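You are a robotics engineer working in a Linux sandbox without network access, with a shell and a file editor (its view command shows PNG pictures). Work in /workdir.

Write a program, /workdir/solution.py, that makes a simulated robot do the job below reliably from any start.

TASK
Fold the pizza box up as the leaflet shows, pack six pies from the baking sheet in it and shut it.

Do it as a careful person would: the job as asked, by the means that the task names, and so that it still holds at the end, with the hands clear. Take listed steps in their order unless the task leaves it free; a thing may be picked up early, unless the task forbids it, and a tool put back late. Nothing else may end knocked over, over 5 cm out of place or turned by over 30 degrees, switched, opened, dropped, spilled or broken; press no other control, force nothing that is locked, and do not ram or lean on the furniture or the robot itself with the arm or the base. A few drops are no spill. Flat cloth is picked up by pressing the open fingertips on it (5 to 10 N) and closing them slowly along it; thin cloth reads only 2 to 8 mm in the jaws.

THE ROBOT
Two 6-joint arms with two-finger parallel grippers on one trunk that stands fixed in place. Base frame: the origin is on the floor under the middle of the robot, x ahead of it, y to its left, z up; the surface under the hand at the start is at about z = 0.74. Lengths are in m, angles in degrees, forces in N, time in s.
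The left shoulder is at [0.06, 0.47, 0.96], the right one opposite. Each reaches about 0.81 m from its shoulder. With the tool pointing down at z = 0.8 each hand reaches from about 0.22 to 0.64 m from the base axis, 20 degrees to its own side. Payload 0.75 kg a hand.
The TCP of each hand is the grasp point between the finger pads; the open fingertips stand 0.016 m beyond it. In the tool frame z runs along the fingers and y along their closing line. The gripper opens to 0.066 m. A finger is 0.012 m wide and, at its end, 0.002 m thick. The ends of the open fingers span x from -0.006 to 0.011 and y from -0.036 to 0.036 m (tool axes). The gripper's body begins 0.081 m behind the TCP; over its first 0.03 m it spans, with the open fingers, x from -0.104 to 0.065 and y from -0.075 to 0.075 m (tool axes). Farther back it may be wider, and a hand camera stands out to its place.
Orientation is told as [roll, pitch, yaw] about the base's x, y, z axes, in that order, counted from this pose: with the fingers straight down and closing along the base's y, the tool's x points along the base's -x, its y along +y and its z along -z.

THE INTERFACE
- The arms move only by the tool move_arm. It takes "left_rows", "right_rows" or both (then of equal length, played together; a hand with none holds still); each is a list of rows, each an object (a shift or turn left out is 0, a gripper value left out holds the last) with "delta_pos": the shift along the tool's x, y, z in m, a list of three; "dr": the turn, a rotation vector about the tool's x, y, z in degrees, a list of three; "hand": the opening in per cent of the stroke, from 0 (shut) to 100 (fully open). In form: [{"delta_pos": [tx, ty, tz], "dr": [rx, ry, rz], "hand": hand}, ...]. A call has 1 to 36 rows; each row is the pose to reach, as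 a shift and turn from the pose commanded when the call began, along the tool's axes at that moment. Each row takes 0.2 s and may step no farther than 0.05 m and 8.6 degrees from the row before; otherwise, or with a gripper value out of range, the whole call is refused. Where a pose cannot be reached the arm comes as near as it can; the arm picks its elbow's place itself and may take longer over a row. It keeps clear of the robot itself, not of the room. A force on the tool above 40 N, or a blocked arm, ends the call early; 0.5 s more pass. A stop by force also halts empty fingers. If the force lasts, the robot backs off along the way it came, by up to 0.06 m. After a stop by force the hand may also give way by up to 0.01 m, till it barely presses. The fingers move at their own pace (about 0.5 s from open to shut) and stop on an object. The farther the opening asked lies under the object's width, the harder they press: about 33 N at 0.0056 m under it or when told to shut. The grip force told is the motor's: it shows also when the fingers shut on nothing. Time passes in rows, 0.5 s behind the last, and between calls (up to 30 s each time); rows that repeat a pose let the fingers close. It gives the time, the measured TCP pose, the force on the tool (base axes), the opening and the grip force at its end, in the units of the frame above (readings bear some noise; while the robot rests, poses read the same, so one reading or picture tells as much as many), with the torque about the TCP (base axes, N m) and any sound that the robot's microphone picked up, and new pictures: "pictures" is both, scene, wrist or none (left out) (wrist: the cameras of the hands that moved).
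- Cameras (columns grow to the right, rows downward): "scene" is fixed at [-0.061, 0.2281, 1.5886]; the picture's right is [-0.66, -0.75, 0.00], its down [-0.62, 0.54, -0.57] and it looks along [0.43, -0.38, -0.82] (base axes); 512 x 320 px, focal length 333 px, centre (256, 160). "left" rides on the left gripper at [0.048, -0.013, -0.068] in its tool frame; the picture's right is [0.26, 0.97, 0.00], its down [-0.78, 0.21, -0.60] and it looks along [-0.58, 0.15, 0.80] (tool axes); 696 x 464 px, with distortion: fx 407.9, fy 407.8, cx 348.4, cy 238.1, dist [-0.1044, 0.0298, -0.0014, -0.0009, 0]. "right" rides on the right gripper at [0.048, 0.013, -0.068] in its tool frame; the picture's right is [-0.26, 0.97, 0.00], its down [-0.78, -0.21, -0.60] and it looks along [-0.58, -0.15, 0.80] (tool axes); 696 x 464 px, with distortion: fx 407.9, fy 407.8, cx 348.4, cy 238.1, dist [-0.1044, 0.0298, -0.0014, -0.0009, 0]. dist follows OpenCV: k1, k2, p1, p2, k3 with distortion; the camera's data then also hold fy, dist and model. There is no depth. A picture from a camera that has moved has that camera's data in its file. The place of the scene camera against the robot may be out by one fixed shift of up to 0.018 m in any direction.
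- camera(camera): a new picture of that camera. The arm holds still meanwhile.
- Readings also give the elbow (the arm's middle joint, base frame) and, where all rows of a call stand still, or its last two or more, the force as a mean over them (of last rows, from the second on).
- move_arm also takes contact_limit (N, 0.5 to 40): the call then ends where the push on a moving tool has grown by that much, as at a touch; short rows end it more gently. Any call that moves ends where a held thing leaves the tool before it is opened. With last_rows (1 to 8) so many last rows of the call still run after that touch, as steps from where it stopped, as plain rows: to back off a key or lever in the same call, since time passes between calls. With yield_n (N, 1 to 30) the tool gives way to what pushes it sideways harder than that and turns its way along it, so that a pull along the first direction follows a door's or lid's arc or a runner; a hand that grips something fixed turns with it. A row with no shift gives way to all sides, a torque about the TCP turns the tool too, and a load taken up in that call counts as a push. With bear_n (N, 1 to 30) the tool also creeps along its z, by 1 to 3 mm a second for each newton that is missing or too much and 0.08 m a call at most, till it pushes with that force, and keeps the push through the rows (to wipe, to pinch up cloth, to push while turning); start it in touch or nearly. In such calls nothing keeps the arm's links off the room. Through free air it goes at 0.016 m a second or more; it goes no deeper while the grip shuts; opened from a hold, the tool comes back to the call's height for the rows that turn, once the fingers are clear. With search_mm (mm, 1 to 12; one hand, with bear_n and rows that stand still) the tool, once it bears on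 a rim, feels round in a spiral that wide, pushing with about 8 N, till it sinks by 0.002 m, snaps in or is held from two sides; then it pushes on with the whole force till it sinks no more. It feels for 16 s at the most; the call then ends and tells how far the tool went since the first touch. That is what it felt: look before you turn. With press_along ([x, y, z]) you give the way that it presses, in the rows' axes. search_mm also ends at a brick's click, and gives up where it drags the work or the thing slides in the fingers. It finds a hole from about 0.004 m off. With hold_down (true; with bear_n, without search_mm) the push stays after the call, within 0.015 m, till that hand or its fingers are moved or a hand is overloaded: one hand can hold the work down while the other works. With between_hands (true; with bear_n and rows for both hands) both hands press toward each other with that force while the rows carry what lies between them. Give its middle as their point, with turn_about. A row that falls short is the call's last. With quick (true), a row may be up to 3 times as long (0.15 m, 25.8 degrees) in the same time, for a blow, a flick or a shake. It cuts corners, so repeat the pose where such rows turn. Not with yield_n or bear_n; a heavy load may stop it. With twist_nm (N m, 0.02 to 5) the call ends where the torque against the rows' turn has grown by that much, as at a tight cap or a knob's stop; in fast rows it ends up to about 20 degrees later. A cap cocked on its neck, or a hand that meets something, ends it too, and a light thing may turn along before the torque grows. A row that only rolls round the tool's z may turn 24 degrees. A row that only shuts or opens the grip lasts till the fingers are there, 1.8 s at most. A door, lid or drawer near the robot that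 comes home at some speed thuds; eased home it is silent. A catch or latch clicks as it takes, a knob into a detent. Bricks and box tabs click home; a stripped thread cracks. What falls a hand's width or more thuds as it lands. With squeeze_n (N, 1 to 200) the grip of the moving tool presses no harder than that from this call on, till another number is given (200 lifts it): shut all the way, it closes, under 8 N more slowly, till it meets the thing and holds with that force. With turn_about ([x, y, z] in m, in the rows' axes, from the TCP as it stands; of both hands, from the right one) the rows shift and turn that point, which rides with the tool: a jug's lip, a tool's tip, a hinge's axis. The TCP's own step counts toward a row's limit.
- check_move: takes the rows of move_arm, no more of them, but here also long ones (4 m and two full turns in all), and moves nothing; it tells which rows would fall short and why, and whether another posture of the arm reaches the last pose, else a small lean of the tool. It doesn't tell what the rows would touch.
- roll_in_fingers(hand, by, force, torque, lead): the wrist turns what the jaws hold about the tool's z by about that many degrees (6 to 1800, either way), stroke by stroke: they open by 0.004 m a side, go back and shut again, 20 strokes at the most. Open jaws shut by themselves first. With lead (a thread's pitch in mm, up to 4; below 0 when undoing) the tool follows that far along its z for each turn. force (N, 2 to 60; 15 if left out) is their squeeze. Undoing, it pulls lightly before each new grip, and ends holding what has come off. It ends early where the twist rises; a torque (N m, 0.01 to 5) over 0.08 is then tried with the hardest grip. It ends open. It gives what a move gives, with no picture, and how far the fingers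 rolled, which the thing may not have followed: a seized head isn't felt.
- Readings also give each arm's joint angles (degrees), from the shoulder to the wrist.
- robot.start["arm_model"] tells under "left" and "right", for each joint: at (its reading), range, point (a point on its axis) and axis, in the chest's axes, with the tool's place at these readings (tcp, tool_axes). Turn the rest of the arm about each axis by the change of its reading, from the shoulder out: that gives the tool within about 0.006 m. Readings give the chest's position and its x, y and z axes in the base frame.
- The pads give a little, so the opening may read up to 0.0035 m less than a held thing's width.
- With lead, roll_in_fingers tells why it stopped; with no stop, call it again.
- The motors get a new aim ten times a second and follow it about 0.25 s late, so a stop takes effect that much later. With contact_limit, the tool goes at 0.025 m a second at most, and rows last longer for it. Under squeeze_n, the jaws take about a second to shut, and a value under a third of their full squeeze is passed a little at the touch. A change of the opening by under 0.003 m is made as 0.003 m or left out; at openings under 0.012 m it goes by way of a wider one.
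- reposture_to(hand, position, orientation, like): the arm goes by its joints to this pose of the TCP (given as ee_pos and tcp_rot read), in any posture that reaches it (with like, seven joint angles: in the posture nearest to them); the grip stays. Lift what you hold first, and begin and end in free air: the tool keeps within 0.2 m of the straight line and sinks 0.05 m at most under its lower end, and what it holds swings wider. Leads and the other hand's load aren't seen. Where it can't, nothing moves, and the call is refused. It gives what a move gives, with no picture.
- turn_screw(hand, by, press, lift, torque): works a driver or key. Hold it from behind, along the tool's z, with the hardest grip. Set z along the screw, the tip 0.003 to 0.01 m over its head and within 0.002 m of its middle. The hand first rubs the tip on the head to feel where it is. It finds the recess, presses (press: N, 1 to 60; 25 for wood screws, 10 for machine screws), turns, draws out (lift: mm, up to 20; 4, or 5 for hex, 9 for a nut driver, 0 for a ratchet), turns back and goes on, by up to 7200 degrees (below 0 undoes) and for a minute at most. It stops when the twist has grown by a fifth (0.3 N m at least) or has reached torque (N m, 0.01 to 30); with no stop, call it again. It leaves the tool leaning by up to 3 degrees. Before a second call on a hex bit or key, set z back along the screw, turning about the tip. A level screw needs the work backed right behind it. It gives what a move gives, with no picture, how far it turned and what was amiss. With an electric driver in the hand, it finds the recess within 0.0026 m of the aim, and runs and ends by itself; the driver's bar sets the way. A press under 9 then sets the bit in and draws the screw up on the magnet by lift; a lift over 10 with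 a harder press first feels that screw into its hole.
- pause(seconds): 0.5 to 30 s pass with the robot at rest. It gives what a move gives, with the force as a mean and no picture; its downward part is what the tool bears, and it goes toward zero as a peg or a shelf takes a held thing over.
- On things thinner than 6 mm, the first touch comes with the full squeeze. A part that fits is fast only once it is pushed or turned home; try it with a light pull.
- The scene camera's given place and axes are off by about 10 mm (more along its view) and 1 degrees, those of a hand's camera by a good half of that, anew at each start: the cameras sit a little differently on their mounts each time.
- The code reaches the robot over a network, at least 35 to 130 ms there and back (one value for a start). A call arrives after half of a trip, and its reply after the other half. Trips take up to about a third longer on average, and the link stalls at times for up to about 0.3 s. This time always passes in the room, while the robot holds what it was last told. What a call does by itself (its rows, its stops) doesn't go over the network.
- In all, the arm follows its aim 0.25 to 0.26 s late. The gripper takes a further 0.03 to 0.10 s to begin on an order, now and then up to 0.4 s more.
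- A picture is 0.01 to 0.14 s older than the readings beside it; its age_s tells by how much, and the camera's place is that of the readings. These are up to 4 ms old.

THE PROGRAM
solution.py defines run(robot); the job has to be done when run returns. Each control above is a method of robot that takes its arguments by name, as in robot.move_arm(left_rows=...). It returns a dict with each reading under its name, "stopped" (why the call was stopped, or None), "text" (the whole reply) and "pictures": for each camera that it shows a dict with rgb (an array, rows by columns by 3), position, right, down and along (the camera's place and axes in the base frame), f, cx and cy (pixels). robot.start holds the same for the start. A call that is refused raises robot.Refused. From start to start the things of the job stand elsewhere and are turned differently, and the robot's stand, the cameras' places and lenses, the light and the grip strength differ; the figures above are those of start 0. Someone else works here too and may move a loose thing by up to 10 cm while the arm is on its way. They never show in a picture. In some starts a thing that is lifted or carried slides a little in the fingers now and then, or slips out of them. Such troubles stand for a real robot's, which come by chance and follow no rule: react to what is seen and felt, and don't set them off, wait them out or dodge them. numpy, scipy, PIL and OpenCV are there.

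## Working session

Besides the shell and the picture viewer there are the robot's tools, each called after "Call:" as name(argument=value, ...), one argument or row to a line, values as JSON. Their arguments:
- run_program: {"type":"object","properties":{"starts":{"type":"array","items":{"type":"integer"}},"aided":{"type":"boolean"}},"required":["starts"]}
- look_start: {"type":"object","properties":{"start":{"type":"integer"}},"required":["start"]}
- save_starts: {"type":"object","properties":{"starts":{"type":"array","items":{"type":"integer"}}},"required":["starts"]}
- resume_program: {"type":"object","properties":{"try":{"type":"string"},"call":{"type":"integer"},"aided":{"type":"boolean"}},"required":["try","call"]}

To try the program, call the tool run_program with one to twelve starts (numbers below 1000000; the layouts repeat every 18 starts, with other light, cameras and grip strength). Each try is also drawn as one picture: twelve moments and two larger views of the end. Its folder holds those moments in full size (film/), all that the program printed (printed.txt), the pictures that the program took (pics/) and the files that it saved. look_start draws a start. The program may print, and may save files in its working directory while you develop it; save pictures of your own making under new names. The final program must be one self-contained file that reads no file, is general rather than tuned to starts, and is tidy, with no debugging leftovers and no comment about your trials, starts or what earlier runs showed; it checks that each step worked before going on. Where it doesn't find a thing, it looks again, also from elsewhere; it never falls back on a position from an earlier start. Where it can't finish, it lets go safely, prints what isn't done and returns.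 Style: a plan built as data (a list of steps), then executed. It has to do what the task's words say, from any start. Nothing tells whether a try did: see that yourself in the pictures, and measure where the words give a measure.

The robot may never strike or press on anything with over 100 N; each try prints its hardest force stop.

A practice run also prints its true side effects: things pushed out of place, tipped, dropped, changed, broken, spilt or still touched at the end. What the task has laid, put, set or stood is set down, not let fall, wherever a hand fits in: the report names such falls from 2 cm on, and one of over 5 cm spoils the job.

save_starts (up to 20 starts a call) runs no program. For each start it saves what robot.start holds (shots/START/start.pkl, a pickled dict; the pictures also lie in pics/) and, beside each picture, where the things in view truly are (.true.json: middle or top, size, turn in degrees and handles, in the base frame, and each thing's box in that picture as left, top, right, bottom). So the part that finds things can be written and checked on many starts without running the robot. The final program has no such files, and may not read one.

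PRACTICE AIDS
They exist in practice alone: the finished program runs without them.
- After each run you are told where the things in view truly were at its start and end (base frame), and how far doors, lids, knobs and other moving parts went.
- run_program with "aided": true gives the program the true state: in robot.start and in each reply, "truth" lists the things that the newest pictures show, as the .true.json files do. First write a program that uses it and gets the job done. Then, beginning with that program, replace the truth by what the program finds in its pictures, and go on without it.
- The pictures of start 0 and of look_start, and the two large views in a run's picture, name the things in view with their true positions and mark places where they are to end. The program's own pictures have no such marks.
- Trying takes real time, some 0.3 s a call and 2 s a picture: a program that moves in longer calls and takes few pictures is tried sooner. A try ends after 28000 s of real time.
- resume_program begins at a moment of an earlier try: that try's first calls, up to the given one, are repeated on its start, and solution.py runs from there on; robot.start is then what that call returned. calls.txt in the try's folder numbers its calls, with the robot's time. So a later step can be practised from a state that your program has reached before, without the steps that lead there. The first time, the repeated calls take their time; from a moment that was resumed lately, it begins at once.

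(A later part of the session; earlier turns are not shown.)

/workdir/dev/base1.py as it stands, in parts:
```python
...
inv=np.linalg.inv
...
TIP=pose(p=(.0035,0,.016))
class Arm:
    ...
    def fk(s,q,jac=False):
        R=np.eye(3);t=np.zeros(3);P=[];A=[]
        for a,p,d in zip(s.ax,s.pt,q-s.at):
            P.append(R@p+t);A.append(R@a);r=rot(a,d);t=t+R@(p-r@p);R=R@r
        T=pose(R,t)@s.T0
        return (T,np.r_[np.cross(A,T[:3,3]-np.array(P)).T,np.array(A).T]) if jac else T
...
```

View /workdir/pics/a.png

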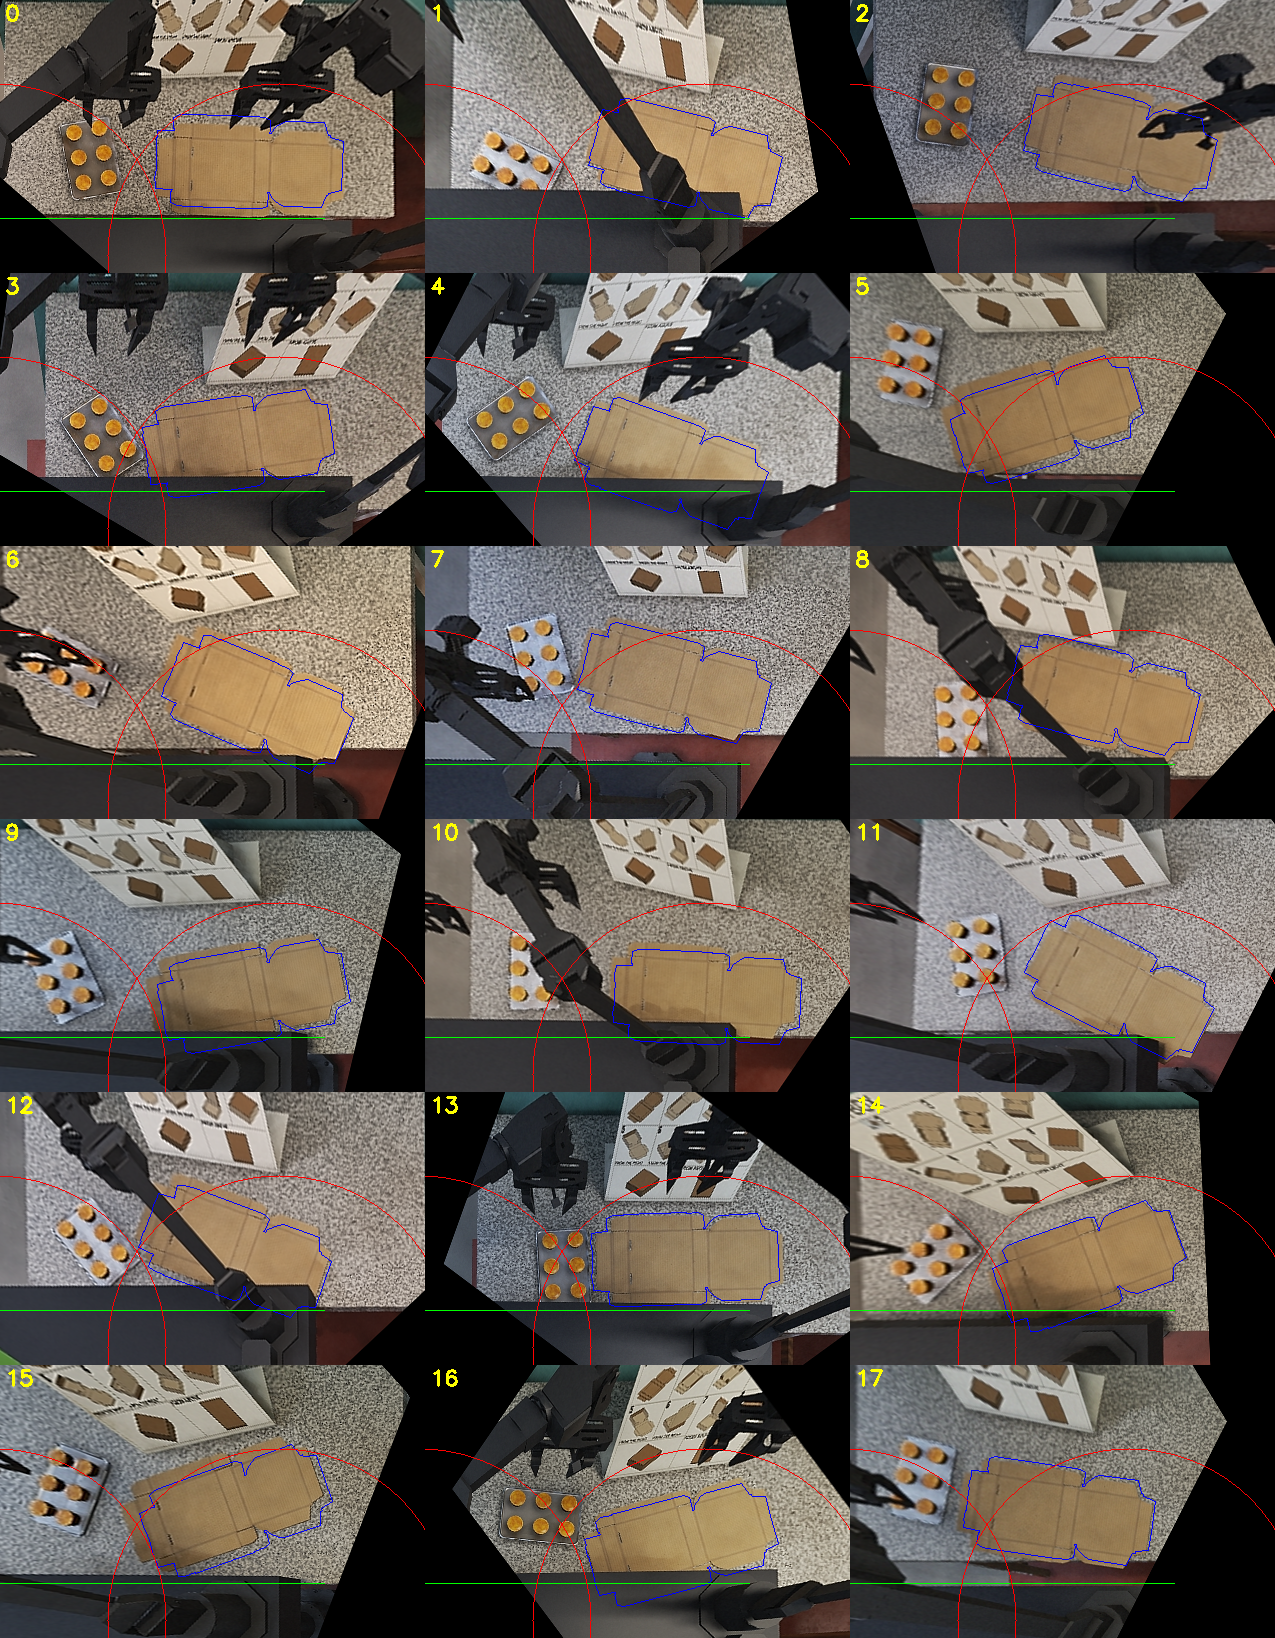

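```bash
cd /workdir
ls runs/*/*.pkl; python3 - <<'EOF'
import pickle,numpy as np
st=pickle.load(open('shots/0/start.pkl','rb'))
print(st['arm_model']['right']['range'],st['arm_model']['left']['range'])
print(st.keys())
EOF
cat dev/hy2.py | head -30
```

```text
runs/002_start0/log.pkl
runs/003_start0/log.pkl
runs/003_start2/log.pkl
runs/003_start7/log.pkl
runs/004_start0/log.pkl
[[-175.0, 175.0], [-104.0, 70.0], [0.0, 0.0], [2.0, 178.0], [-175.0, 175.0], [-105.0, 126.0], [-175.0, 175.0]] [[-175.0, 175.0], [-104.0, 70.0], [0.0, 0.0], [2.0, 178.0], [-175.0, 175.0], [-105.0, 126.0], [-175.0, 175.0]]
dict_keys(['stopped', 'text', 't', 'left_ee_pos', 'left_tcp_rot', 'left_force', 'left_moment', 'left_gripper_width', 'left_grip_force', 'left_joint angles', 'left_elbow', 'right_ee_pos', 'right_tcp_rot', 'right_force', 'right_moment', 'right_gripper_width', 'right_grip_force', 'right_joint angles', 'right_elbow', 'chest position', 'chest axes', 'pictures', 'arm_model'])
from base1 import *
class Rb: start=pickle.load(open('shots/0/start.pkl','rb'))
A=Arm(Rb,'right',Rb.start)
L=pickle.load(open('runs/004_start0/log.pkl','rb'))
k=[i for i,l in enumerate(L) if l[2]['stopped']][0]
for S in (L[5:k],L[k+1:]):
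  lag=np.array([l[0]-l[1] for l in S]);tau=[]
  for qc,q,r in S:
    T,J=A.fk(q,True);F=np.array(r['right_force']);M=np.array(r['right_moment'])+np.cross((T@inv(TIP))[:3,3]-T[:3,3],F);tau.append(J.T@np.r_[F,M])
  tau=np.array(tau)
  for j in range(6):
    p=np.polyfit(lag[:,j],tau[:,j],1);print(j,p,np.corrcoef(lag[:,j],tau[:,j])[0,1].round(2),tau[:,j].std().round(2))
print(L[10][2]['text'])
```

```bash
cd /workdir; python3 dev/hy2.py; python3 - <<'EOF'
import sys;sys.path.insert(0,'dev')
from base1 import *
class Rb: start=pickle.load(open('shots/0/start.pkl','rb'))
A=Arm(Rb,'right',Rb.start)
L=pickle.load(open('runs/004_start0/log.pkl','rb'))
for qc,q,r in L[::2]:
    T,J=A.fk(q,True);F=np.array(r['right_force']);M=np.array(r['right_moment'])+np.cross((T@inv(TIP))[:3,3]-T[:3,3],F)
    print(np.round(qc-q,2),np.round(J.T@np.r_[F,M],2),r['stopped'])
EOF
```

```text
0 [-0.15  0.01] -0.12 0.19
1 [-1.44 -0.19] -0.67 1.43
2 [-3.01  0.49] -0.88 1.2
3 [0.11 0.06] 0.14 0.09
4 [-0.59  0.01] -0.25 0.87
5 [-0.04  0.01] -0.3 0.03
0 [-1.48  0.1 ] -0.76 0.42
1 [-3.56 -1.91] -0.89 3.24
2 [-2.7  -0.54] -0.83 1.21
3 [-0.16  0.  ] -0.28 0.13
4 [-1.26  0.18] -0.71 1.09
5 [-0.1  -0.03] -0.71 0.05
t: 11.5
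left_ee_pos: [0.321, 0.1469, 1.0503]
left_tcp_rot: [0.7, 0.5, -0.2]
left_force: [-0.3, 0.9, -1.4]
left_moment: [-0.12, 0.01, -0.01]
left_gripper_width: 0.0659
left_grip_force: 0.0
left_joint angles: [51.1, 11.6, 0.0, 76.9, 0.0, 92.4, 50.8]
left_elbow: [0.1339, 0.3782, 1.2421]
right_ee_pos: [0.3895, -0.2727, 0.8175]
right_tcp_rot: [-0.3, 1.2, 90.7]
right_force: [-4.1, -1.8, 1.2]
right_moment: [0.11, -0.2, 0.04]
right_gripper_width: 0.0659
right_grip_force: 0.0
right_joint angles: [31.6, 20.9, 0.0, 111.3, -1.6, 48.1, -58.1]
right_elbow: [0.1989, -0.3852, 1.2191]
right joints allow a turn about the tool's z of: [230.0, -110.0]
chest position: [0.0001, 0.0, 0.9599]
chest axes: [[1.0, 0.0, 0.0], [0.0, 1.0, 0.0], [0.0, 0.0, 1.0]]
[-0.13  0.75 -0.11 -0.57  0.1   0.29] [ 0.33 -0.45 -0.44  0.04 -0.01 -0.06] None
[-0.29  0.38 -0.42 -0.22  0.37  0.38] [-0.1   0.24  1.46 -0.11  0.66 -0.06] None
[-0.12  0.06 -0.03 -0.47 -0.2   0.55] [-0.05  0.51  1.61 -0.09  0.67 -0.04] None
[-0.25  0.52 -0.37 -0.52  0.2   0.27] [ 0.15 -0.01  1.25  0.02  0.67 -0.04] None
[-0.11  0.32 -0.14 -0.46  0.26  0.37] [-0.12  0.46  1.87 -0.09  0.83 -0.03] None
[-0.12  0.31  0.05 -0.54 -0.    0.53] [ 0.26 -0.06  1.29  0.06  0.66 -0.04] None
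[ 0.23 -0.32  0.55 -0.58 -0.31  0.9 ] [-0.22  0.18 -0.8  -0.16 -0.41 -0.04] None
[ 0.27 -0.93  0.43 -0.59 -0.17  0.82] [-0.18  0.11 -1.77 -0.13 -1.01 -0.02] None
[ 0.25 -0.84  0.41 -0.6  -0.25  0.79] [ 0.04  0.19 -1.89 -0.06 -1.1  -0.03] None
[ 0.13 -1.    0.69 -0.61 -0.38  0.78] [ 0.17  0.6  -1.36  0.01 -0.9  -0.02] None
[ 0.34 -0.87  0.72 -0.62 -0.54  0.89] [ 0.16  0.27 -1.66  0.02 -0.98 -0.  ] None
[ 0.23 -0.71  0.51 -0.55 -0.42  0.63] [ 0.23  0.49 -1.32  0.05 -0.85 -0.02] None
[-0.05  0.03 -0.38 -0.62  0.01  0.41] [-0.14  0.64  1.14 -0.    0.44  0.02] None
[-0.02  0.42 -0.24 -0.63  0.2   0.55] [0.   0.1  1.62 0.01 0.85 0.  ] None
[-0.06  0.54 -0.55 -0.63  0.39  0.51] [0.21 0.56 1.77 0.11 0.75 0.01] None
[ 0.22  0.36 -0.18 -0.64  0.21  0.91] [-0.18  0.16  1.74 -0.13  0.87 -0.04] None
[ 0.29  0.31 -0.09 -0.54  0.11  0.82] [ 0.08  0.18  1.32 -0.01  0.66 -0.05] None
[ 0.1   0.51 -0.23 -0.67  0.08  0.83] [ 0.01  0.07  1.34 -0.02  0.66 -0.04] None
[-0.14 -0.01  0.57 -0.67 -0.19  0.38] [ 0.34 -0.66 -1.2   0.1  -0.44 -0.01] None
[-0.06 -0.5   0.61 -0.61 -0.23  0.52] [ 0.35 -0.22 -1.4   0.12 -0.64  0.01] None
[-0.18 -0.89  0.61 -0.66 -0.27  0.41] [ 0.15  0.39 -1.47  0.03 -0.9   0.01] None
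[-0.06 -0.9   0.39 -0.58 -0.17  0.37] [ 0.18  0.52 -1.33  0.04 -0.85  0.01] None
[-0.2  -0.92  0.49 -0.55 -0.24  0.31] [ 0.04  0.34 -1.36  0.01 -0.83  0.02] None
[ 0.06 -0.79  0.53 -0.63 -0.34  0.53] [-0.    0.56 -1.4   0.04 -0.93  0.04] None
[ 0.19 -0.38 -0.2  -0.62  0.19  0.75] [-0.    0.41  0.44  0.    0.15 -0.  ] None
[ 0.17  0.08 -0.38 -0.6   0.34  0.71] [-0.03  0.51  1.49  0.    0.64 -0.02] None
[ 0.13  0.49 -0.25 -0.59  0.01  0.69] [ 0.18 -0.11  0.92  0.06  0.48 -0.03] None
[ 0.03 -0.33 -0.3  -0.58  0.16  0.58] [0.07 0.69 0.74 0.02 0.06 0.01] None
[ 0.05 -1.04 -0.1  -0.66  0.23  0.66] [ 0.05  1.25  0.44 -0.05 -0.35 -0.07] None
[ 0.   -0.97 -0.12 -0.57  0.13  0.57] [ 0.26  1.49  0.71  0.07 -0.28 -0.01] None
[ 0.02 -0.18  0.16 -0.66 -0.3   0.65] [ 0.01  0.31  0.17 -0.04  0.14 -0.04] None
[ 0.03  0.43  0.39 -0.63 -0.21  0.64] [ 0.33 -1.03 -0.82  0.1   0.03 -0.01] None
[ 0.05  0.62  0.37 -0.62 -0.38  0.64] [-0.06 -0.92 -0.66 -0.04  0.08 -0.  ] None
[ 0.02  0.67  0.21 -0.63 -0.12  0.61] [-0.37 -1.35 -1.04 -0.16 -0.03 -0.  ] None
[ 0.04  0.61  0.37 -0.7  -0.32  0.65] [ 0.01 -0.85 -0.86  0.03 -0.1   0.02] None
[-0.15  0.59  0.52 -0.56 -0.5   0.26] [-0.02 -0.59 -0.47  0.02  0.08  0.03] None
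[-0.16 -0.26  0.33 -0.55  0.18  0.24] [-0.08  0.36  0.03  0.01 -0.25  0.02] None
[-0.13 -0.99  0.2  -0.63  0.23  0.32] [-0.22  0.83 -0.65 -0.07 -0.8   0.  ] None
[-0.1  -1.08 -0.02 -0.64  0.18  0.36] [-0.23  1.47  0.44 -0.08 -0.39  0.01] None
[-0.22  0.56  0.65 -0.94 -0.49  0.52] [-0.08 -1.   -0.43  0.06  0.18  0.06] None
[-0.17  0.17  0.26 -0.85  0.28  1.06] [-0.02 -0.21 -0.05 -0.12 -0.1  -0.09] None
[-0.13 -0.16 -0.09 -0.33 -0.1   0.25] [ 0.22  0.88  0.88  0.06  0.37 -0.02] None
[-0.07  0.12 -0.24 -0.39 -0.33  0.29] [-0.16  0.53  1.08 -0.1   0.61 -0.04] None
[-0.14  0.57 -0.17 -0.34 -0.27  0.08] [-0.16 -0.05  1.25 -0.03  0.88  0.01] None
[-0.1   0.82 -0.02 -0.33 -0.66  0.12] [ 0.11 -2.31  1.28  0.11  1.69 -0.03] None
[-0.08  1.57 -0.01 -0.34 -1.43  0.34] [ 0.02 -6.46  1.33  0.19  3.29 -0.1 ] None
[-0.07  2.42 -0.07 -0.72 -2.18  1.25] [-0.05 -1.3  -0.84 -0.06 -0.01 -0.07] stopped in row 1 (right hand): the force on the tool passed its limit at 42 N (the readings are from after the stop); the commanded pose is now the measured one
[ 0.02  0.82 -0.07 -0.04 -0.61  0.25] [ 0.23 -3.58  0.06  0.09  1.49 -0.11] None
[ 0.02  0.8  -0.03 -0.04 -0.63  0.25] [-0.07 -4.84 -0.52 -0.01  1.49 -0.14] None
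[ 0.01  0.02 -0.04 -0.05  0.16  0.25] [-0.04 -1.29 -0.09 -0.03  0.33 -0.08] None
[ 0.05 -0.69 -0.13 -0.08  0.38  0.11] [ 0.    0.65 -0.29 -0.06 -0.49 -0.04] None
[ 0.1  -0.85 -0.07 -0.19  0.39  0.17] [ 0.07  0.78 -0.81 -0.03 -0.81 -0.04] None
[ 0.1  -0.95 -0.12 -0.12  0.27  0.12] [-0.24  1.28 -0.05 -0.16 -0.54 -0.04] None
[ 0.11 -0.77 -0.09 -0.12  0.28  0.15] [ 0.06  0.7  -1.05 -0.01 -0.97 -0.01] None
[-0.13 -0.71 -0.21  0.44  0.68 -0.88] [-0.24  0.61 -1.27 -0.02 -1.12  0.05] None
[ 0.3   0.31 -0.25  0.18  0.06 -0.14] [ 0.21 -1.06  0.14  0.02  0.6  -0.01] None
[ 0.05  0.46 -0.66 -0.11  0.35 -0.19] [-0.13 -0.37  0.78 -0.07  0.79  0.  ] None
[-0.09 -0.11  0.42 -0.06 -0.23 -0.13] [-0.46 -1.02 -0.98 -0.11 -0.19  0.02] None
[-0.05 -0.69  0.4  -0.08 -0.13 -0.16] [ 0.46 -0.01 -0.91  0.11 -0.78 -0.01] None
[ 0.04  1.23  0.33 -0.03 -1.22  0.08] [ 0.01 -7.47 -1.34  0.19  2.34 -0.08] None
[ 0.09  1.3   0.21 -0.24 -1.11  0.37] [-0.05 -8.09 -2.22  0.2   1.8  -0.03] None
[ 0.13  1.29  0.31 -0.52 -1.27  0.86] [ 0.58 -8.56 -1.87  0.26  1.87 -0.09] None
[-0.28  1.09  0.12 -0.11 -0.42  0.18] [ 0.23 -4.9  -0.55 -0.03  1.16 -0.04] None
[-0.39  0.36  0.57 -0.28 -0.62 -0.29] [ 0.95 -4.75 -2.35  0.07 -0.19  0.08] None
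[-0.36  0.08  0.51 -0.15 -0.15 -0.36] [ 1.23 -3.5  -2.85 -0.07 -0.81  0.07] None
[ 0.48  0.96  1.06  0.2  -0.24  0.33] [-0.58 -4.61 -2.97 -0.48 -0.07 -0.07] None
```

```bash
mkdir -p /workdir/src; cd /workdir; cat > src/a_arm.py <<'EOF'
"""Fold a pizza box as its leaflet shows, pack six pies in it and shut it."""
import cv2
import numpy as np
from scipy.ndimage import gaussian_filter1d, map_coordinates
from scipy.optimize import least_squares
from scipy.spatial.transform import Rotation as Rot

# ------------------------------------------------------------------ geometry
# Lengths are in mm, angles in degrees, forces in N; poses are 4 x 4 matrices.

X, Y, Z = np.eye(3)
inv, norm = np.linalg.inv, np.linalg.norm


def rot(axis, degrees):
    t = np.radians(degrees)
    k = np.array([[0, -axis[2], axis[1]], [axis[2], 0, -axis[0]], [-axis[1], axis[0], 0]])
    return np.eye(3) + np.sin(t) * k + (1 - np.cos(t)) * k @ k


def pose(rotation=None, place=(0, 0, 0)):
    T = np.eye(4)
    T[:3, 3] = place
    if rotation is not None:
        T[:3, :3] = rotation
    return T


def shift(x=0., y=0., z=0.):
    return pose(place=(x, y, z))


def turn(axis, degrees):
    return pose(rot(axis, degrees))


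def rotvec(rotation):
    return Rot.from_matrix(rotation[:3, :3]).as_rotvec(degrees=True)


def twist(v):
    return pose(Rot.from_rotvec(v[:3], degrees=True).as_matrix(), v[3:])


def carry(T, points):
    return np.asarray(points, float) @ T[:3, :3].T + T[:3, 3]


def between(A, B, t):
    turned = Rot.from_rotvec(t * rotvec(A[:3, :3].T @ B[:3, :3]), degrees=True).as_matrix()
    return pose(A[:3, :3] @ turned, A[:3, 3] + t * (B[:3, 3] - A[:3, 3]))


def apart(A, B):
    return norm(A[:3, 3] - B[:3, 3]), norm(rotvec(A[:3, :3].T @ B[:3, :3]))


def yaw_of(T):
    return np.degrees(np.arctan2(T[1, 0], T[0, 0]))


def wrap(degrees):
    return (degrees + 180) % 360 - 180


def unit(v):
    return v / np.maximum(norm(v, axis=-1, keepdims=True), 1e-9)


class Trouble(Exception):
    """A step did not come out as it should."""


# ------------------------------------------------------------------ the arms

DOWN = pose(np.diag([-1., 1, -1]))      # fingers down, closing along y, camera looking along +x
TIP = shift(3.5, 0, 16)                 # the point between the fingertips, in the tool frame
STROKE = 66.
JOINTS = [0, 1, 3, 4, 5, 6]
STIFFNESS = np.array([2.5, 4.6, 3.8, .9, 1.4, .2])      # N m per degree


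class Arm:
    """One arm. Poses are those of the point between its fingertips."""

    def __init__(self, robot, side):
        self.robot, self.side = robot, side
        model, chest = robot.start['arm_model'][side], np.array([0, 0, 960.])
        self.axes = unit(np.array(model['axis'], float)[JOINTS])
        self.points = np.array(model['point'])[JOINTS] * 1000 + chest
        self.at = np.array(model['at'])[JOINTS]
        self.range = np.array(model['range'])[JOINTS]
        tool = Rot.from_matrix(np.array(model['tool_axes']).T).as_matrix()
        self.tip = pose(tool, np.array(model['tcp']) * 1000 + chest) @ TIP
        self.offsets = np.zeros(6)      # true joint angles less their readings
        self.read(robot.start)
        self.command, self.aim = self.q.copy(), self.q.copy()
        self.sense, self.bias = np.zeros(6), np.zeros(6)
        self.band = np.array([.16, .7, .4, .12, .25, .14])      # dead band of each joint
        self.doubt = np.array([np.diag([.09, (.3 * b) ** 2]) for b in self.band])

    def forward(self, q, jacobian=False):
        R, t, points, axes = np.eye(3), np.zeros(3), [], []
        for axis, point, angle in zip(self.axes, self.points, q - self.at):
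            points.append(R @ point + t)
            axes.append(R @ axis)
            r = rot(axis, angle)
            t, R = t + R @ (point - r @ point), R @ r
        T = pose(R, t) @ self.tip
        if not jacobian:
            return T
        return T, np.r_[np.cross(axes, T[:3, 3] - np.array(points)).T / 1000, np.array(axes).T]

    def inverse(self, T, q):
        for _ in range(40):
            U, J = self.forward(q, True)
            error = np.r_[(T[:3, 3] - U[:3, 3]) / 1000, np.radians(rotvec(T[:3, :3] @ U[:3, :3].T))]
            if abs(error).max() < 1e-5:
                break
            step = np.degrees(np.linalg.solve(J.T @ J + 1e-5 * np.eye(6), J.T @ error))
            q = q + step * min(1, 20 / abs(step).max())
        return q

    def read(self, reply):
        side = self.side
        tool = Rot.from_euler('xyz', reply[side + '_tcp_rot'], degrees=True).as_matrix() @ DOWN[:3, :3]
        T = pose(tool, np.array(reply[side + '_ee_pos']) * 1000) @ TIP
        self.q = self.inverse(T, np.array(reply[side + '_joint angles'])[JOINTS])
        self.width, self.grip = reply[side + '_gripper_width'] * 1000, reply[side + '_grip_force']
        self.force, self.reply = np.array(reply[side + '_force']), reply

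    @property
    def pose(self):
        return self.forward(self.q + self.offsets)

    @property
    def goal(self):
        return self.forward(self.aim + self.offsets)

    def send(self, commands, widths, **options):
        """Play joint commands as rows. False if the robot stopped on the way."""
        for first in range(0, len(commands), 36):
            back, rows = TIP @ inv(self.forward(self.command)), []
            for q, width in zip(commands[first:first + 36], widths[first:first + 36]):
                D = back @ self.forward(q) @ inv(TIP)
                rows.append({'delta_pos': (D[:3, 3] / 1000).tolist(), 'dr': rotvec(D).tolist()})
                if width is not None:
                    rows[-1]['hand'] = float(np.clip(100 * width / STROKE, 0, 100))
            self.read(self.robot.move_arm(**{self.side + '_rows': rows}, **options))
            self.command = q
            if self.reply['stopped']:
                print('stopped:', self.reply['stopped'])
                self.command, self.aim = self.q.copy(), self.q.copy()
                return False
        return True

    def follow(self, stops, step=25., angle=6., **options):
        """Go through stops (pose, opening, force that the fingertips exert), allowing for give and friction."""
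        A, commands, widths = self.goal, [], []
        for T, width, force in stops:
            far, turned = apart(A, T)
            count = int(max(far / step, turned / angle)) + 1
            for i in range(count):
                q = self.inverse(between(A, T, (i + 1) / count), self.aim + self.offsets) - self.offsets
                self.sense = np.clip(self.sense + (q - self.aim) / .06, -1, 1)
                self.aim = q
                give = 0 if force is None else self.forward(q, True)[1][:len(force)].T @ force / STIFFNESS
                command = q + self.bias + self.band * self.sense + give
                before = commands[-1] if commands else self.command
                far, turned = apart(self.forward(before) @ inv(TIP), self.forward(command) @ inv(TIP))
                parts = int(max(far / 45, turned / 8)) + 1
                commands += [before + (command - before) * (k + 1) / parts for k in range(parts)]
                widths += [width] * parts
            A = T
        return self.send(commands, widths, **options)

    def travel(self, poses, width=None, **options):
        """Go through poses in free air, and learn the joints' lag from where the arm comes to rest."""
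        self.aim, start = self.q.copy(), self.q.copy()
        if not self.follow([(T, width, None) for T in poses], **options):
            return False
        for j in range(6):
            far = min(abs(self.aim[j] - start[j]), 20)
            self.doubt[j] += np.diag([.0009 + .0006 * far, .0002 * far * self.band[j]])
            if abs(self.sense[j]) == 1:
                h = np.array([1, self.sense[j]])
                gain = self.doubt[j] @ h / (h @ self.doubt[j] @ h + (.06 + .005 * far) ** 2)
                change = gain * np.clip(self.aim[j] - self.q[j], -1.5, 1.5)
                self.bias[j] += change[0]
                self.band[j] = max(self.band[j] + change[1], .05)
                self.doubt[j] -= np.outer(gain, h @ self.doubt[j])
        return True

    def settle(self, T, width=None, within=2., **options):
        for _ in range(5):
            if not self.travel([T], width, **options):
                return False
            far, turned = apart(self.pose, T)
            if far < within and turned < within * .4:
                break
        return True

    def swing(self, q):
        """Go by the joints to the posture q; this also makes the commanded pose known exactly."""
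        q = q - self.offsets
        T = self.forward(q) @ inv(TIP)
        angles = Rot.from_matrix((T @ DOWN)[:3, :3]).as_euler('xyz', degrees=True)
        self.read(self.robot.reposture_to(hand=self.side, position=(T[:3, 3] / 1000).tolist(),
                                          orientation=angles.tolist(), like=np.insert(q, 2, 0).tolist()))
        self.command, self.aim, self.sense = q, self.q.copy(), np.zeros(6)
EOF
cat > src/z_dev.py <<'EOF'


np.set_printoptions(suppress=True,linewidth=200,precision=1)
def truth(r):
    o={}
    for t in r.get('truth',[]):
        if t['name']=='pizza box': o['box']=(t['centre'],t['yaw'],t['tilt'])
        elif 'now' in t: o[t['name'][10:]]=t['now']
    return o
EOF
cat src/a_arm.py src/z_dev.py > solution.py; cat >> solution.py <<'EOF'
def run(robot):
    A=Arm(robot,'right');A.offsets=np.array([-0.54,-0.48,0.61,1.76,-0.82,1.05])
    B=pose(rot(Z,-1.92),(368.3,-277,741.2))
    for name,yaw,sg in (('left side',0,1),('right side',180,-1)):
        t=truth(A.reply)
        if 'box' in t and yaw: B=pose(rot(Z,t['box'][1]%360-180),np.r_[np.array(t['box'][0][:2])*1000,741.2])
        C=B@turn(Z,yaw)@shift(101.6,0,0)
        def hand(p,lean,w): return C@pose(place=p)@turn(Y,-lean)@shift(w/2)@turn(Z,90*sg)@DOWN
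        def anchor(): return carry(inv(C)@A.pose,[0,sg*A.width/2,0])
        def show(tag):
            T=inv(C)@A.pose;a=anchor();b=carry(T,[0,-sg*A.width/2,0]);t=truth(A.reply);bx=(carry(inv(B),np.array(t['box'][0])*1000)[0]*sg) if 'box' in t else 0
            J=A.forward(A.q,True)[1];W=np.linalg.solve(J.T,STIFFNESS*(A.command-A.q-A.bias-A.band*A.sense))
            print(f"{tag} in {a[0]-bx:.1f} {a[2]:.1f} out {b[0]-bx:.1f} {b[2]:.1f} lean {np.degrees(np.arctan2(T[0,2],-T[2,2])):.1f} F{A.force} W{W[:3]} w{A.width:.1f} g{A.grip} bx{bx:.0f} a{t.get(name)}")
        F=lambda p,l: C[:3,:3]@np.array([-l,0,-p])
        P=24
        T=hand((-11,0,70),-2.5,66);A.swing(A.inverse(T,A.q));A.travel([hand((-11,0,30),-2.5,66)],66,pictures='wrist')
        A.settle(hand((-11,0,9),-2.5,66),step=8);show('hover')
        A.follow([(hand((-11,0,3),-2.5,66),None,None)]+[(hand((-11,0,2.7),-2.5,66),None,F(P*k,0)) for k in (.3,.6,1,1)],step=3);show('down')
        for lean,wc,w0 in ((34,58,46),(32,54,40)):
            p=anchor();A.follow([(hand(p,-2.5,wc),w0,F(P,8))]*6,squeeze_n=22);show('close')
            p=anchor();w=A.width;A.follow([(hand(p,l,w),None,F(P,8)) for l in np.r_[-2.5:lean:3,lean]]);show('roll')
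            p=anchor();A.follow([(hand(p,lean,66),66,F(12,0))]*3+[(hand(p,l,66),66,F(12,0)) for l in np.r_[lean:-2:-5,-2]]);show('back')
        p=anchor();A.follow([(hand(p,-1,w+3),w,F(P,6)) for w in np.r_[60:0:-5,0,0]],squeeze_n=200);show('shut')
        p=anchor();w=A.width;A.follow([(hand(p,l,w),None,F(15,0)) for l in np.r_[0:20:3,20,20]],pictures='wrist');show('over')
        p=anchor();A.follow([(hand(p,5,w),None,F(8,0)),(hand(p+[-8,0,3],0,24),24,None),(hand(p+[-8,0,80],0,24),24,None)],pictures='both');show('up')
        if not yaw:
            t=truth(A.reply);print(t)
            if t['box'][0][0]<.36: break
EOF
```

```text
(no output)
```

Call:
run_program(
  starts=[0],
  aided=true,
)

```text
start 0: the program ran to its end; ended at 29 s after 13 calls; force stops 1, the hardest at 40 N; side effects: none; picture: runs/011_start0/film.png
truly, at the start (base frame, m): pizza box middle [0.368, -0.277, 0.741], turned 178.0 degrees; pie middle [0.316, 0.184, 0.755], turned -74.0 degrees; pizza box inside top [0.368, -0.279, 0.743], turned 178.0 degrees; pie middle [0.413, 0.118, 0.755], turned 138.0 degrees; pie middle [0.479, 0.215, 0.755], turned -148.0 degrees; pie middle [0.331, 0.102, 0.755], turned 175.0 degrees; pie middle [0.494, 0.134, 0.755], turned 101.0 degrees; pie middle [0.397, 0.2, 0.755], turned -111.0 degrees; baking sheet middle [0.405, 0.159, 0.744], turned 101.0 degrees; pizza box front wall middle [0.373, -0.145, 0.741], turned to -0.0 degrees (shut 90.0, open 0.0); pizza box wall top middle [0.374, -0.116, 0.741], turned to -0.0 degrees (shut 90.0, open 0.0); pizza box right front ear middle [0.246, -0.14, 0.741], turned to -0.0 degrees (shut 90.0, open 0.0); pizza box inner wall middle [0.375, -0.088, 0.741], turned to 0.0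 degrees (shut 90.0, open 0.0); pizza box right side middle [0.241, -0.273, 0.741], turned to 0.0 degrees (shut 90.0, open 0.0); pizza box left front ear middle [0.5, -0.149, 0.741], turned to -0.0 degrees (shut 90.0, open 0.0); pizza box left side middle [0.495, -0.281, 0.741], turned to 0.0 degrees (shut 90.0, open 0.0)
truly, at the end (base frame, m): pizza box middle [0.297, -0.281, 0.741], turned 178.0 degrees; pie middle [0.316, 0.184, 0.755], turned -74.0 degrees; pizza box inside top [0.297, -0.283, 0.743], turned 178.0 degrees; pie middle [0.413, 0.118, 0.755], turned 138.0 degrees; pie middle [0.479, 0.215, 0.755], turned -148.0 degrees; pie middle [0.331, 0.102, 0.755], turned 175.0 degrees; pie middle [0.494, 0.134, 0.755], turned 101.0 degrees; pie middle [0.397, 0.2, 0.755], turned -111.0 degrees; pizza box left side middle [0.424, -0.285, 0.745], turned to 8.2 degrees (shut 90.0, open 0.0); pizza box left front ear middle [0.428, -0.152, 0.746], turned to 1.2 degrees (shut 90.0, open 0.0); pizza box left back ear middle [0.42, -0.416, 0.746], turned to 1.1 degrees (shut 90.0, open 0.0); pizza box front wall middle [0.301, -0.149, 0.742], turned to 0.3 degrees (shut 90.0, open 0.0); pizza box back wall middle [0.293, -0.413, 0.742], turned to 0.0 degrees (shut 90.0, open 0.0); pizza box wall top middle [0.302, -0.12, 0.742], turned to -0.1 degrees (shut 90.0, open 0.0); pizza box inner wall middle [0.303, -0.091, 0.742], turned to -0.0 degrees (shut 90.0, open 0.0); pizza box left lid wing middle [0.407, -0.547, 0.742], turned to 0.9 degrees (shut 90.0, open 0.0)
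truly, parts that move: pizza box front wall turns from 90 (shut) to 0 (open) degrees: -0 at the start, -0 to 0.4 on the way, 0.3 at the end; pizza box wall top turns from 90 (shut) to 0 (open) degrees: -0 at the start, -0.1 to -0 on the way, -0.1 at the end; pizza box right front ear turns from 90 (shut) to 0 (open) degrees: -0 at the start, -0 to -0 on the way, -0 at the end; pizza box inner wall turns from 90 (shut) to 0 (open) degrees: 0 at the start, 0 to 0 on the way, -0 at the end; pizza box right side turns from 90 (shut) to 0 (open) degrees: 0 at the start, 0 to 0 on the way, 0 at the end; pizza box left front ear turns from 90 (shut) to 0 (open) degrees: -0 at the start, -0 to 1.2 on the way, 1.2 at the end; pizza box left side turns from 90 (shut) to 0 (open) degrees: 0 at the start, 0 to 33.9 on the way, 8.2 at the end; pizza box left back ear turns from 90 (shut) to 0 (open) degrees: 0 at the start, 0 to 1.1 on the way, 1.1 at the end
hover in -11.1 8.1 out 54.7 4.8 lean -2.8 F[-5.8 -2.7  2. ] W[-1.8 -0.7  0.6] w65.9 g0.0 bx-0 a0.0
down in -9.8 3.0 out 56.1 0.3 lean -2.3 F[ 6.2  1.4 32.7] W[  2.1   1.6 -24. ] w65.9 g0.2 bx-0 a0.0
close in -6.9 2.8 out 51.0 0.1 lean -2.6 F[14.1  2.7 23.5] W[  1.8   5.5 -25. ] w58.0 g19.9 bx-4 a-0.0
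stopped: stopped in row 3 (right hand): the force on the tool passed its limit at 40 N (the readings are from after the stop); the commanded pose is now the measured one
roll in -2.0 3.1 out 52.6 0.4 lean -2.7 F[-3.3 -1.8  1. ] W[ 10.4   3.  -10.8] w54.7 g2.5 bx-9 a0.3
back in -6.4 3.0 out 59.5 1.1 lean -1.6 F[-4.6 -1.1  8.5] W[ 15.2   4.6 -13. ] w65.9 g0.0 bx-6 a0.3
close in -0.6 2.9 out 50.4 0.4 lean -2.7 F[10.3  1.9 17.6] W[  3.1   6.4 -25.7] w51.1 g19.5 bx-12 a0.0
roll in 2.9 4.2 out 42.2 28.4 lean 31.7 F[-4.4 -3.1 30.6] W[ 13.   12.6 -28.2] w46.1 g19.2 bx-19 a33.9
back in 4.0 3.3 out 69.9 1.0 lean -2.0 F[-3.8 -3.   6.9] W[  1.4   1.4 -11.2] w65.9 g0.0 bx-20 a10.9
shut in 50.4 2.8 out 50.4 2.8 lean -1.4 F[11.4  1.9 12.2] W[-13.5   0.4 -23.8] w0.0 g22.9 bx-64 a1.8
over in 49.7 2.7 out 49.7 2.7 lean 19.7 F[1.4 2.7 7.6] W[ -4.4  -0.3 -19.2] w0.0 g22.9 bx-64 a1.8
up in 50.6 84.3 out 74.7 84.4 lean 0.3 F[ 0.3  0.4 -4. ] W[-2.2  0.4 -1.1] w24.1 g0.0 bx-71 a8.2
{'box': ([0.297, -0.281, 0.741], 178.0, 0), 'left side': 8.2, 'left front ear': 1.2, 'left back ear': 1.1, 'front wall': 0.3, 'back wall': 0.0, 'wall top': -0.1, 'inner wall': -0.0, 'left lid wing': 0.9}
```

```bash
cd /workdir
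cat >> src/z_dev.py <<'EOF'
import pickle
LOG=[]
_read=Arm.read
def _logged(s,r):
    _read(s,r)
    if s.side=='right' or 1: LOG.append([s.side,None,s.q.copy(),r[s.side+'_force'],r[s.side+'_moment'],r['stopped']])
Arm.read=_logged
_send=Arm.send
def _sent(s,c,w,**o):
    r=_send(s,c,w,**o);LOG[-1][1]=s.command.copy();pickle.dump(LOG,open('log.pkl','wb'));return r
Arm.send=_sent
EOF
cat src/a_arm.py src/z_dev.py > solution.py; cat >> solution.py <<'EOF'
def run(robot):
    A=Arm(robot,'right');A.offsets=np.array([-0.54,-0.48,0.61,1.76,-0.82,1.05])
    B=pose(rot(Z,-1.92),(368.3,-277,741.2))
    for name,yaw,sg in (('left side',0,1),):
        C=B@turn(Z,yaw)@shift(101.6,0,0)
        def hand(p,lean,w): return C@pose(place=p)@turn(Y,-lean)@shift(w/2)@turn(Z,90*sg)@DOWN
        def tip(s): return carry(inv(C)@A.pose,[0,s*sg*A.width/2,0])
        def show(tag):
            T=inv(C)@A.pose;a=tip(1);b=tip(-1);t=truth(A.reply);bx=(carry(inv(C),np.array(t['box'][0])*1000)[0]+101.6) if 'box' in t else 0
            J=A.forward(A.q,True)[1];W=np.linalg.solve(J.T,STIFFNESS*(A.command-A.q-A.bias-A.band*A.sense))
            print(f"{tag} in {a[0]-bx:.1f} {a[2]:.1f} out {b[0]-bx:.1f} {b[2]:.1f} lean {np.degrees(np.arctan2(T[0,2],-T[2,2])):.1f} F{A.force} W{W[:3]} w{A.width:.1f} g{A.grip} bx{bx:.0f} a{t.get(name)} s{A.sense}")
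        F=lambda p,l=0: C[:3,:3]@np.array([-l,0,-p])
        P=19
        T=hand((-11,0,70),-2.5,66);A.swing(A.inverse(T,A.q));A.travel([hand((-11,0,30),-2.5,66)],66,pictures='wrist')
        for k in range(4):
            A.settle(hand((-11,0,9),-2.5,66),66,step=8,angle=5);show('hover')
            p=np.array([-11,0,2.7])
            A.follow([(hand(p,-2.5,66),None,None)]+[(hand(p,-2.5,66),None,F(P*k)) for k in (.3,.6,1)]+[(hand(p,-2.5,60),10,F(P))]*6,step=3,squeeze_n=9);show('close')
            w=A.width;lean=34
            A.follow([(hand(p,l,60),w-3*min(3,1+(l+2.5)//6),F(P)) for l in np.r_[-2.5:lean:2.5,lean]],squeeze_n=26);show('roll')
            if k==0: robot.pause(seconds=5)
            w=A.width
            A.follow([(hand(p,lean,60),66,F(8))]*3+[(hand(p+[-3,0,5],lean,66),66,None)]);show('open')
            t=truth(A.reply);C=pose(rot(Z,t['box'][1]%360-180),np.r_[np.array(t['box'][0][:2])*1000,741.2])@turn(Z,yaw)@shift(101.6,0,0)
            if t[name]>40: break
        A.settle(hand((-11,0,9),-2.5,66),66,step=8,angle=5);show('hover')
        A.follow([(hand(p,-2.5,66),None,None)]+[(hand(p,-2.5,66),None,F(P*k)) for k in (.3,.6,1)],step=3,squeeze_n=200)
        for ws in ((60,54,48,42),(36,30),(24,18),(12,6,0,0)):
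            A.follow([(hand(p,-2,w+3),w,F(P)) for w in ws]);show('shut')
        A.follow([(hand(p,l,3),None,F(15,0)) for l in np.r_[0:25:3,25,25]],pictures='wrist');show('over')
        p=tip(1);A.follow([(hand(p,5,3),None,F(8,0)),(hand(p+[-8,0,3],0,30),30,None),(hand(p+[-8,0,80],0,30),30,None)],pictures='both');show('up')
        A.read(robot.pause(seconds=20));show('later')
EOF
```

```text
(no output)
```

Call:
run_program(
  starts=[0],
  aided=true,
)

```text
start 0: the program ran to its end; ended at 85 s after 28 calls; force stops 0; side effects: none; picture: runs/012_start0/film.png
truly, at the start (base frame, m): pizza box middle [0.368, -0.277, 0.741], turned 178.0 degrees; pie middle [0.316, 0.184, 0.755], turned -74.0 degrees; pizza box inside top [0.368, -0.279, 0.743], turned 178.0 degrees; pie middle [0.413, 0.118, 0.755], turned 138.0 degrees; pie middle [0.479, 0.215, 0.755], turned -148.0 degrees; pie middle [0.331, 0.102, 0.755], turned 175.0 degrees; pie middle [0.494, 0.134, 0.755], turned 101.0 degrees; pie middle [0.397, 0.2, 0.755], turned -111.0 degrees; baking sheet middle [0.405, 0.159, 0.744], turned 101.0 degrees; pizza box front wall middle [0.373, -0.145, 0.741], turned to -0.0 degrees (shut 90.0, open 0.0); pizza box wall top middle [0.374, -0.116, 0.741], turned to -0.0 degrees (shut 90.0, open 0.0); pizza box right front ear middle [0.246, -0.14, 0.741], turned to -0.0 degrees (shut 90.0, open 0.0); pizza box inner wall middle [0.375, -0.088, 0.741], turned to 0.0 degrees (shut 90.0, open 0.0); pizza box right side middle [0.241, -0.273, 0.741], turned to 0.0 degrees (shut 90.0, open 0.0); pizza box left front ear middle [0.5, -0.149, 0.741], turned to -0.0 degrees (shut 90.0, open 0.0); pizza box left side middle [0.495,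 -0.281, 0.741], turned to 0.0 degrees (shut 90.0, open 0.0)
truly, at the end (base frame, m): pizza box middle [0.267, -0.303, 0.741], turned -175.0 degrees; pie middle [0.316, 0.184, 0.755], turned -74.0 degrees; pizza box inside top [0.268, -0.304, 0.743], turned -175.0 degrees; pie middle [0.413, 0.118, 0.755], turned 138.0 degrees; pie middle [0.479, 0.215, 0.755], turned -148.0 degrees; pie middle [0.331, 0.102, 0.755], turned 175.0 degrees; pie middle [0.494, 0.134, 0.755], turned 101.0 degrees; pie middle [0.397, 0.2, 0.755], turned -111.0 degrees; pizza box left side middle [0.394, -0.293, 0.744], turned to 5.8 degrees (shut 90.0, open 0.0); pizza box left front ear middle [0.383, -0.161, 0.744], turned to 0.7 degrees (shut 90.0, open 0.0); pizza box left back ear middle [0.404, -0.424, 0.745], turned to 0.9 degrees (shut 90.0, open 0.0); pizza box front wall middle [0.257, -0.171, 0.742], turned to 0.1 degrees (shut 90.0, open 0.0); pizza box back wall middle [0.278, -0.435, 0.741], turned to -0.0 degrees (shut 90.0, open 0.0); pizza box wall top middle [0.255, -0.142, 0.742], turned to -0.1 degrees (shut 90.0, open 0.0); pizza box inner wall middle [0.252, -0.114, 0.742], turned to -0.1 degrees (shut 90.0, open 0.0); pizza box left lid wing middle [0.405, -0.555, 0.742], turned to 0.6 degrees (shut 90.0, open 0.0)
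truly, parts that move: pizza box front wall turns from 90 (shut) to 0 (open) degrees: -0 at the start, -0 to 0.3 on the way, 0.1 at the end; pizza box wall top turns from 90 (shut) to 0 (open) degrees: -0 at the start, -0.1 to -0 on the way, -0.1 at the end; pizza box right front ear turns from 90 (shut) to 0 (open) degrees: -0 at the start, -0 to -0 on the way, -0 at the end; pizza box inner wall turns from 90 (shut) to 0 (open) degrees: 0 at the start, -0.1 to 0 on the way, -0.1 at the end; pizza box right side turns from 90 (shut) to 0 (open) degrees: 0 at the start, 0 to 0 on the way, 0 at the end; pizza box left front ear turns from 90 (shut) to 0 (open) degrees: -0 at the start, -0 to 0.7 on the way, 0.7 at the end; pizza box left side turns from 90 (shut) to 0 (open) degrees: 0 at the start, 0 to 11.6 on the way, 5.8 at the end; pizza box left back ear turns from 90 (shut) to 0 (open) degrees: 0 at the start, 0 to 0.9 on the way, 0.9 at the end
W[ 6.4  2.4 -0.4] w65.9 g0.1 bx-0 a0.1 s[-1.  1. -1.  1.  1. -1.]
close in -9.3 2.8 out 50.8 0.6 lean -2.1 F[ 6.7  1.4 19.1] W[  5.8   4.1 -18.6] w60.1 g8.4 bx-0 a0.3 s[ 1. -1.  1.  1. -1.  1.]
roll in -3.5 3.6 out 37.4 30.6 lean 33.4 F[ 3.9  0.8 13.6] W[ -8.3  -4.6 -24.6] w49.0 g0.0 bx-4 a3.2 s[ 1. -1.  1. -1.  1.  1.]
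open in -5.6 4.0 out 49.2 40.5 lean 33.7 F[ 4.9  2.3 -4.4] W[-1.8  0.6 11.5] w65.9 g0.0 bx-9 a3.2 s[ 1. -1.  1.  1.  1. -1.]
hover in -11.5 8.8 out 54.4 6.2 lean -2.3 F[-5.7 -2.   2.3] W[ 6.3  3.  -0.4] w65.9 g0.0 bx-0 a3.2 s[-1.  1. -1.  1.  1. -1.]
close in -8.6 3.0 out 51.1 0.7 lean -2.2 F[ 1.8  0.  20. ] W[ -4.1  -1.1 -17.7] w59.8 g9.3 bx-0 a3.6 s[ 1. -1.  1.  1. -1.  1.]
roll in -3.4 3.4 out 37.8 30.5 lean 33.4 F[ 5.1  1.4 12. ] W[-11.7  -8.5 -26. ] w49.3 g0.1 bx-4 a6.1 s[ 1. -1.  1. -1.  1.  1.]
open in -5.8 4.6 out 49.2 40.9 lean 33.4 F[ 2.9  1.7 -4.6] W[-17.  -16.4  -7.9] w65.9 g0.1 bx-9 a6.1 s[ 1. -1.  1.  1.  1. -1.]
hover in -11.1 9.2 out 54.7 6.0 lean -2.8 F[-6.7 -1.6  1.9] W[-3.  -1.2 -0.1] w65.9 g0.0 bx-0 a6.1 s[-1.  1. -1.  1.  1. -1.]
close in -8.9 2.8 out 50.9 0.5 lean -2.2 F[ 8.7  2.4 18.5] W[ -1.1   0.5 -17.8] w59.8 g6.7 bx-0 a6.2 s[ 1. -1.  1.  1. -1.  1.]
roll in -3.3 3.4 out 38.2 30.7 lean 33.3 F[ 5.7  2.4 10.6] W[ -6.4  -3.7 -24.6] w49.7 g0.2 bx-5 a7.1 s[ 1. -1.  1. -1.  1.  1.]
open in -4.9 4.0 out 49.8 40.2 lean 33.5 F[ 2.6  0.8 -2.8] W[-6.2 -7.2  2. ] w65.5 g0.1 bx-11 a7.1 s[ 1. -1.  1.  1.  1. -1.]
hover in -11.5 8.6 out 53.9 5.8 lean -2.5 F[-5.  -2.5  1.5] W[ 2.6  1.1 -0. ] w65.5 g0.0 bx-0 a7.1 s[-1.  1. -1.  1.  1. -1.]
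shut in 5.9 3.7 out 49.7 3.0 lean -1.0 F[ 9.6  3.4 15. ] W[ -2.1   2.1 -17. ] w43.9 g5.8 bx-10 a9.9 s[ 1.  -1.   1.  -0.3 -1.   1. ]
shut in 16.3 5.9 out 50.1 5.5 lean -0.8 F[11.5  3.  17.5] W[-11.6  -0.5 -18.5] w33.8 g12.5 bx-18 a11.6 s[ 1.  -1.   1.   0.1 -1.   1. ]
shut in 31.2 2.5 out 51.0 2.1 lean -1.3 F[ 7.   1.9 15.2] W[-10.   -0.4 -14.7] w19.8 g5.0 bx-35 a0.9 s[ 1.  -1.   1.   0.6 -1.   1. ]
shut in 50.7 2.9 out 50.7 2.9 lean -0.9 F[ 9.4 -0.4 12.6] W[ -5.9   4.  -14.6] w0.0 g25.9 bx-52 a0.7 s[ 1. -1.  1.  1. -1.  1.]
over in 49.3 2.7 out 49.3 2.7 lean 24.9 F[6.8 1.9 6.6] W[-13.5  -1.8 -20.3] w0.0 g26.0 bx-56 a0.7 s[ 1. -1.  1. -1. -1.  1.]
up in 47.7 78.4 out 77.6 78.0 lean -0.7 F[-0.7 -0.4 -4.2] W[-1.7 -0.6  4.7] w29.9 g0.0 bx-65 a5.8 s[-1. -1. -1.  1.  1. -1.]
later in 50.1 83.0 out 80.0 82.8 lean -0.2 F[ 2.5  1.5 -1.3] W[-3.5 -1.5 -1.3] w29.9 g0.1 bx-65 a5.8 s[-1. -1. -1.  1.  1. -1.]
```

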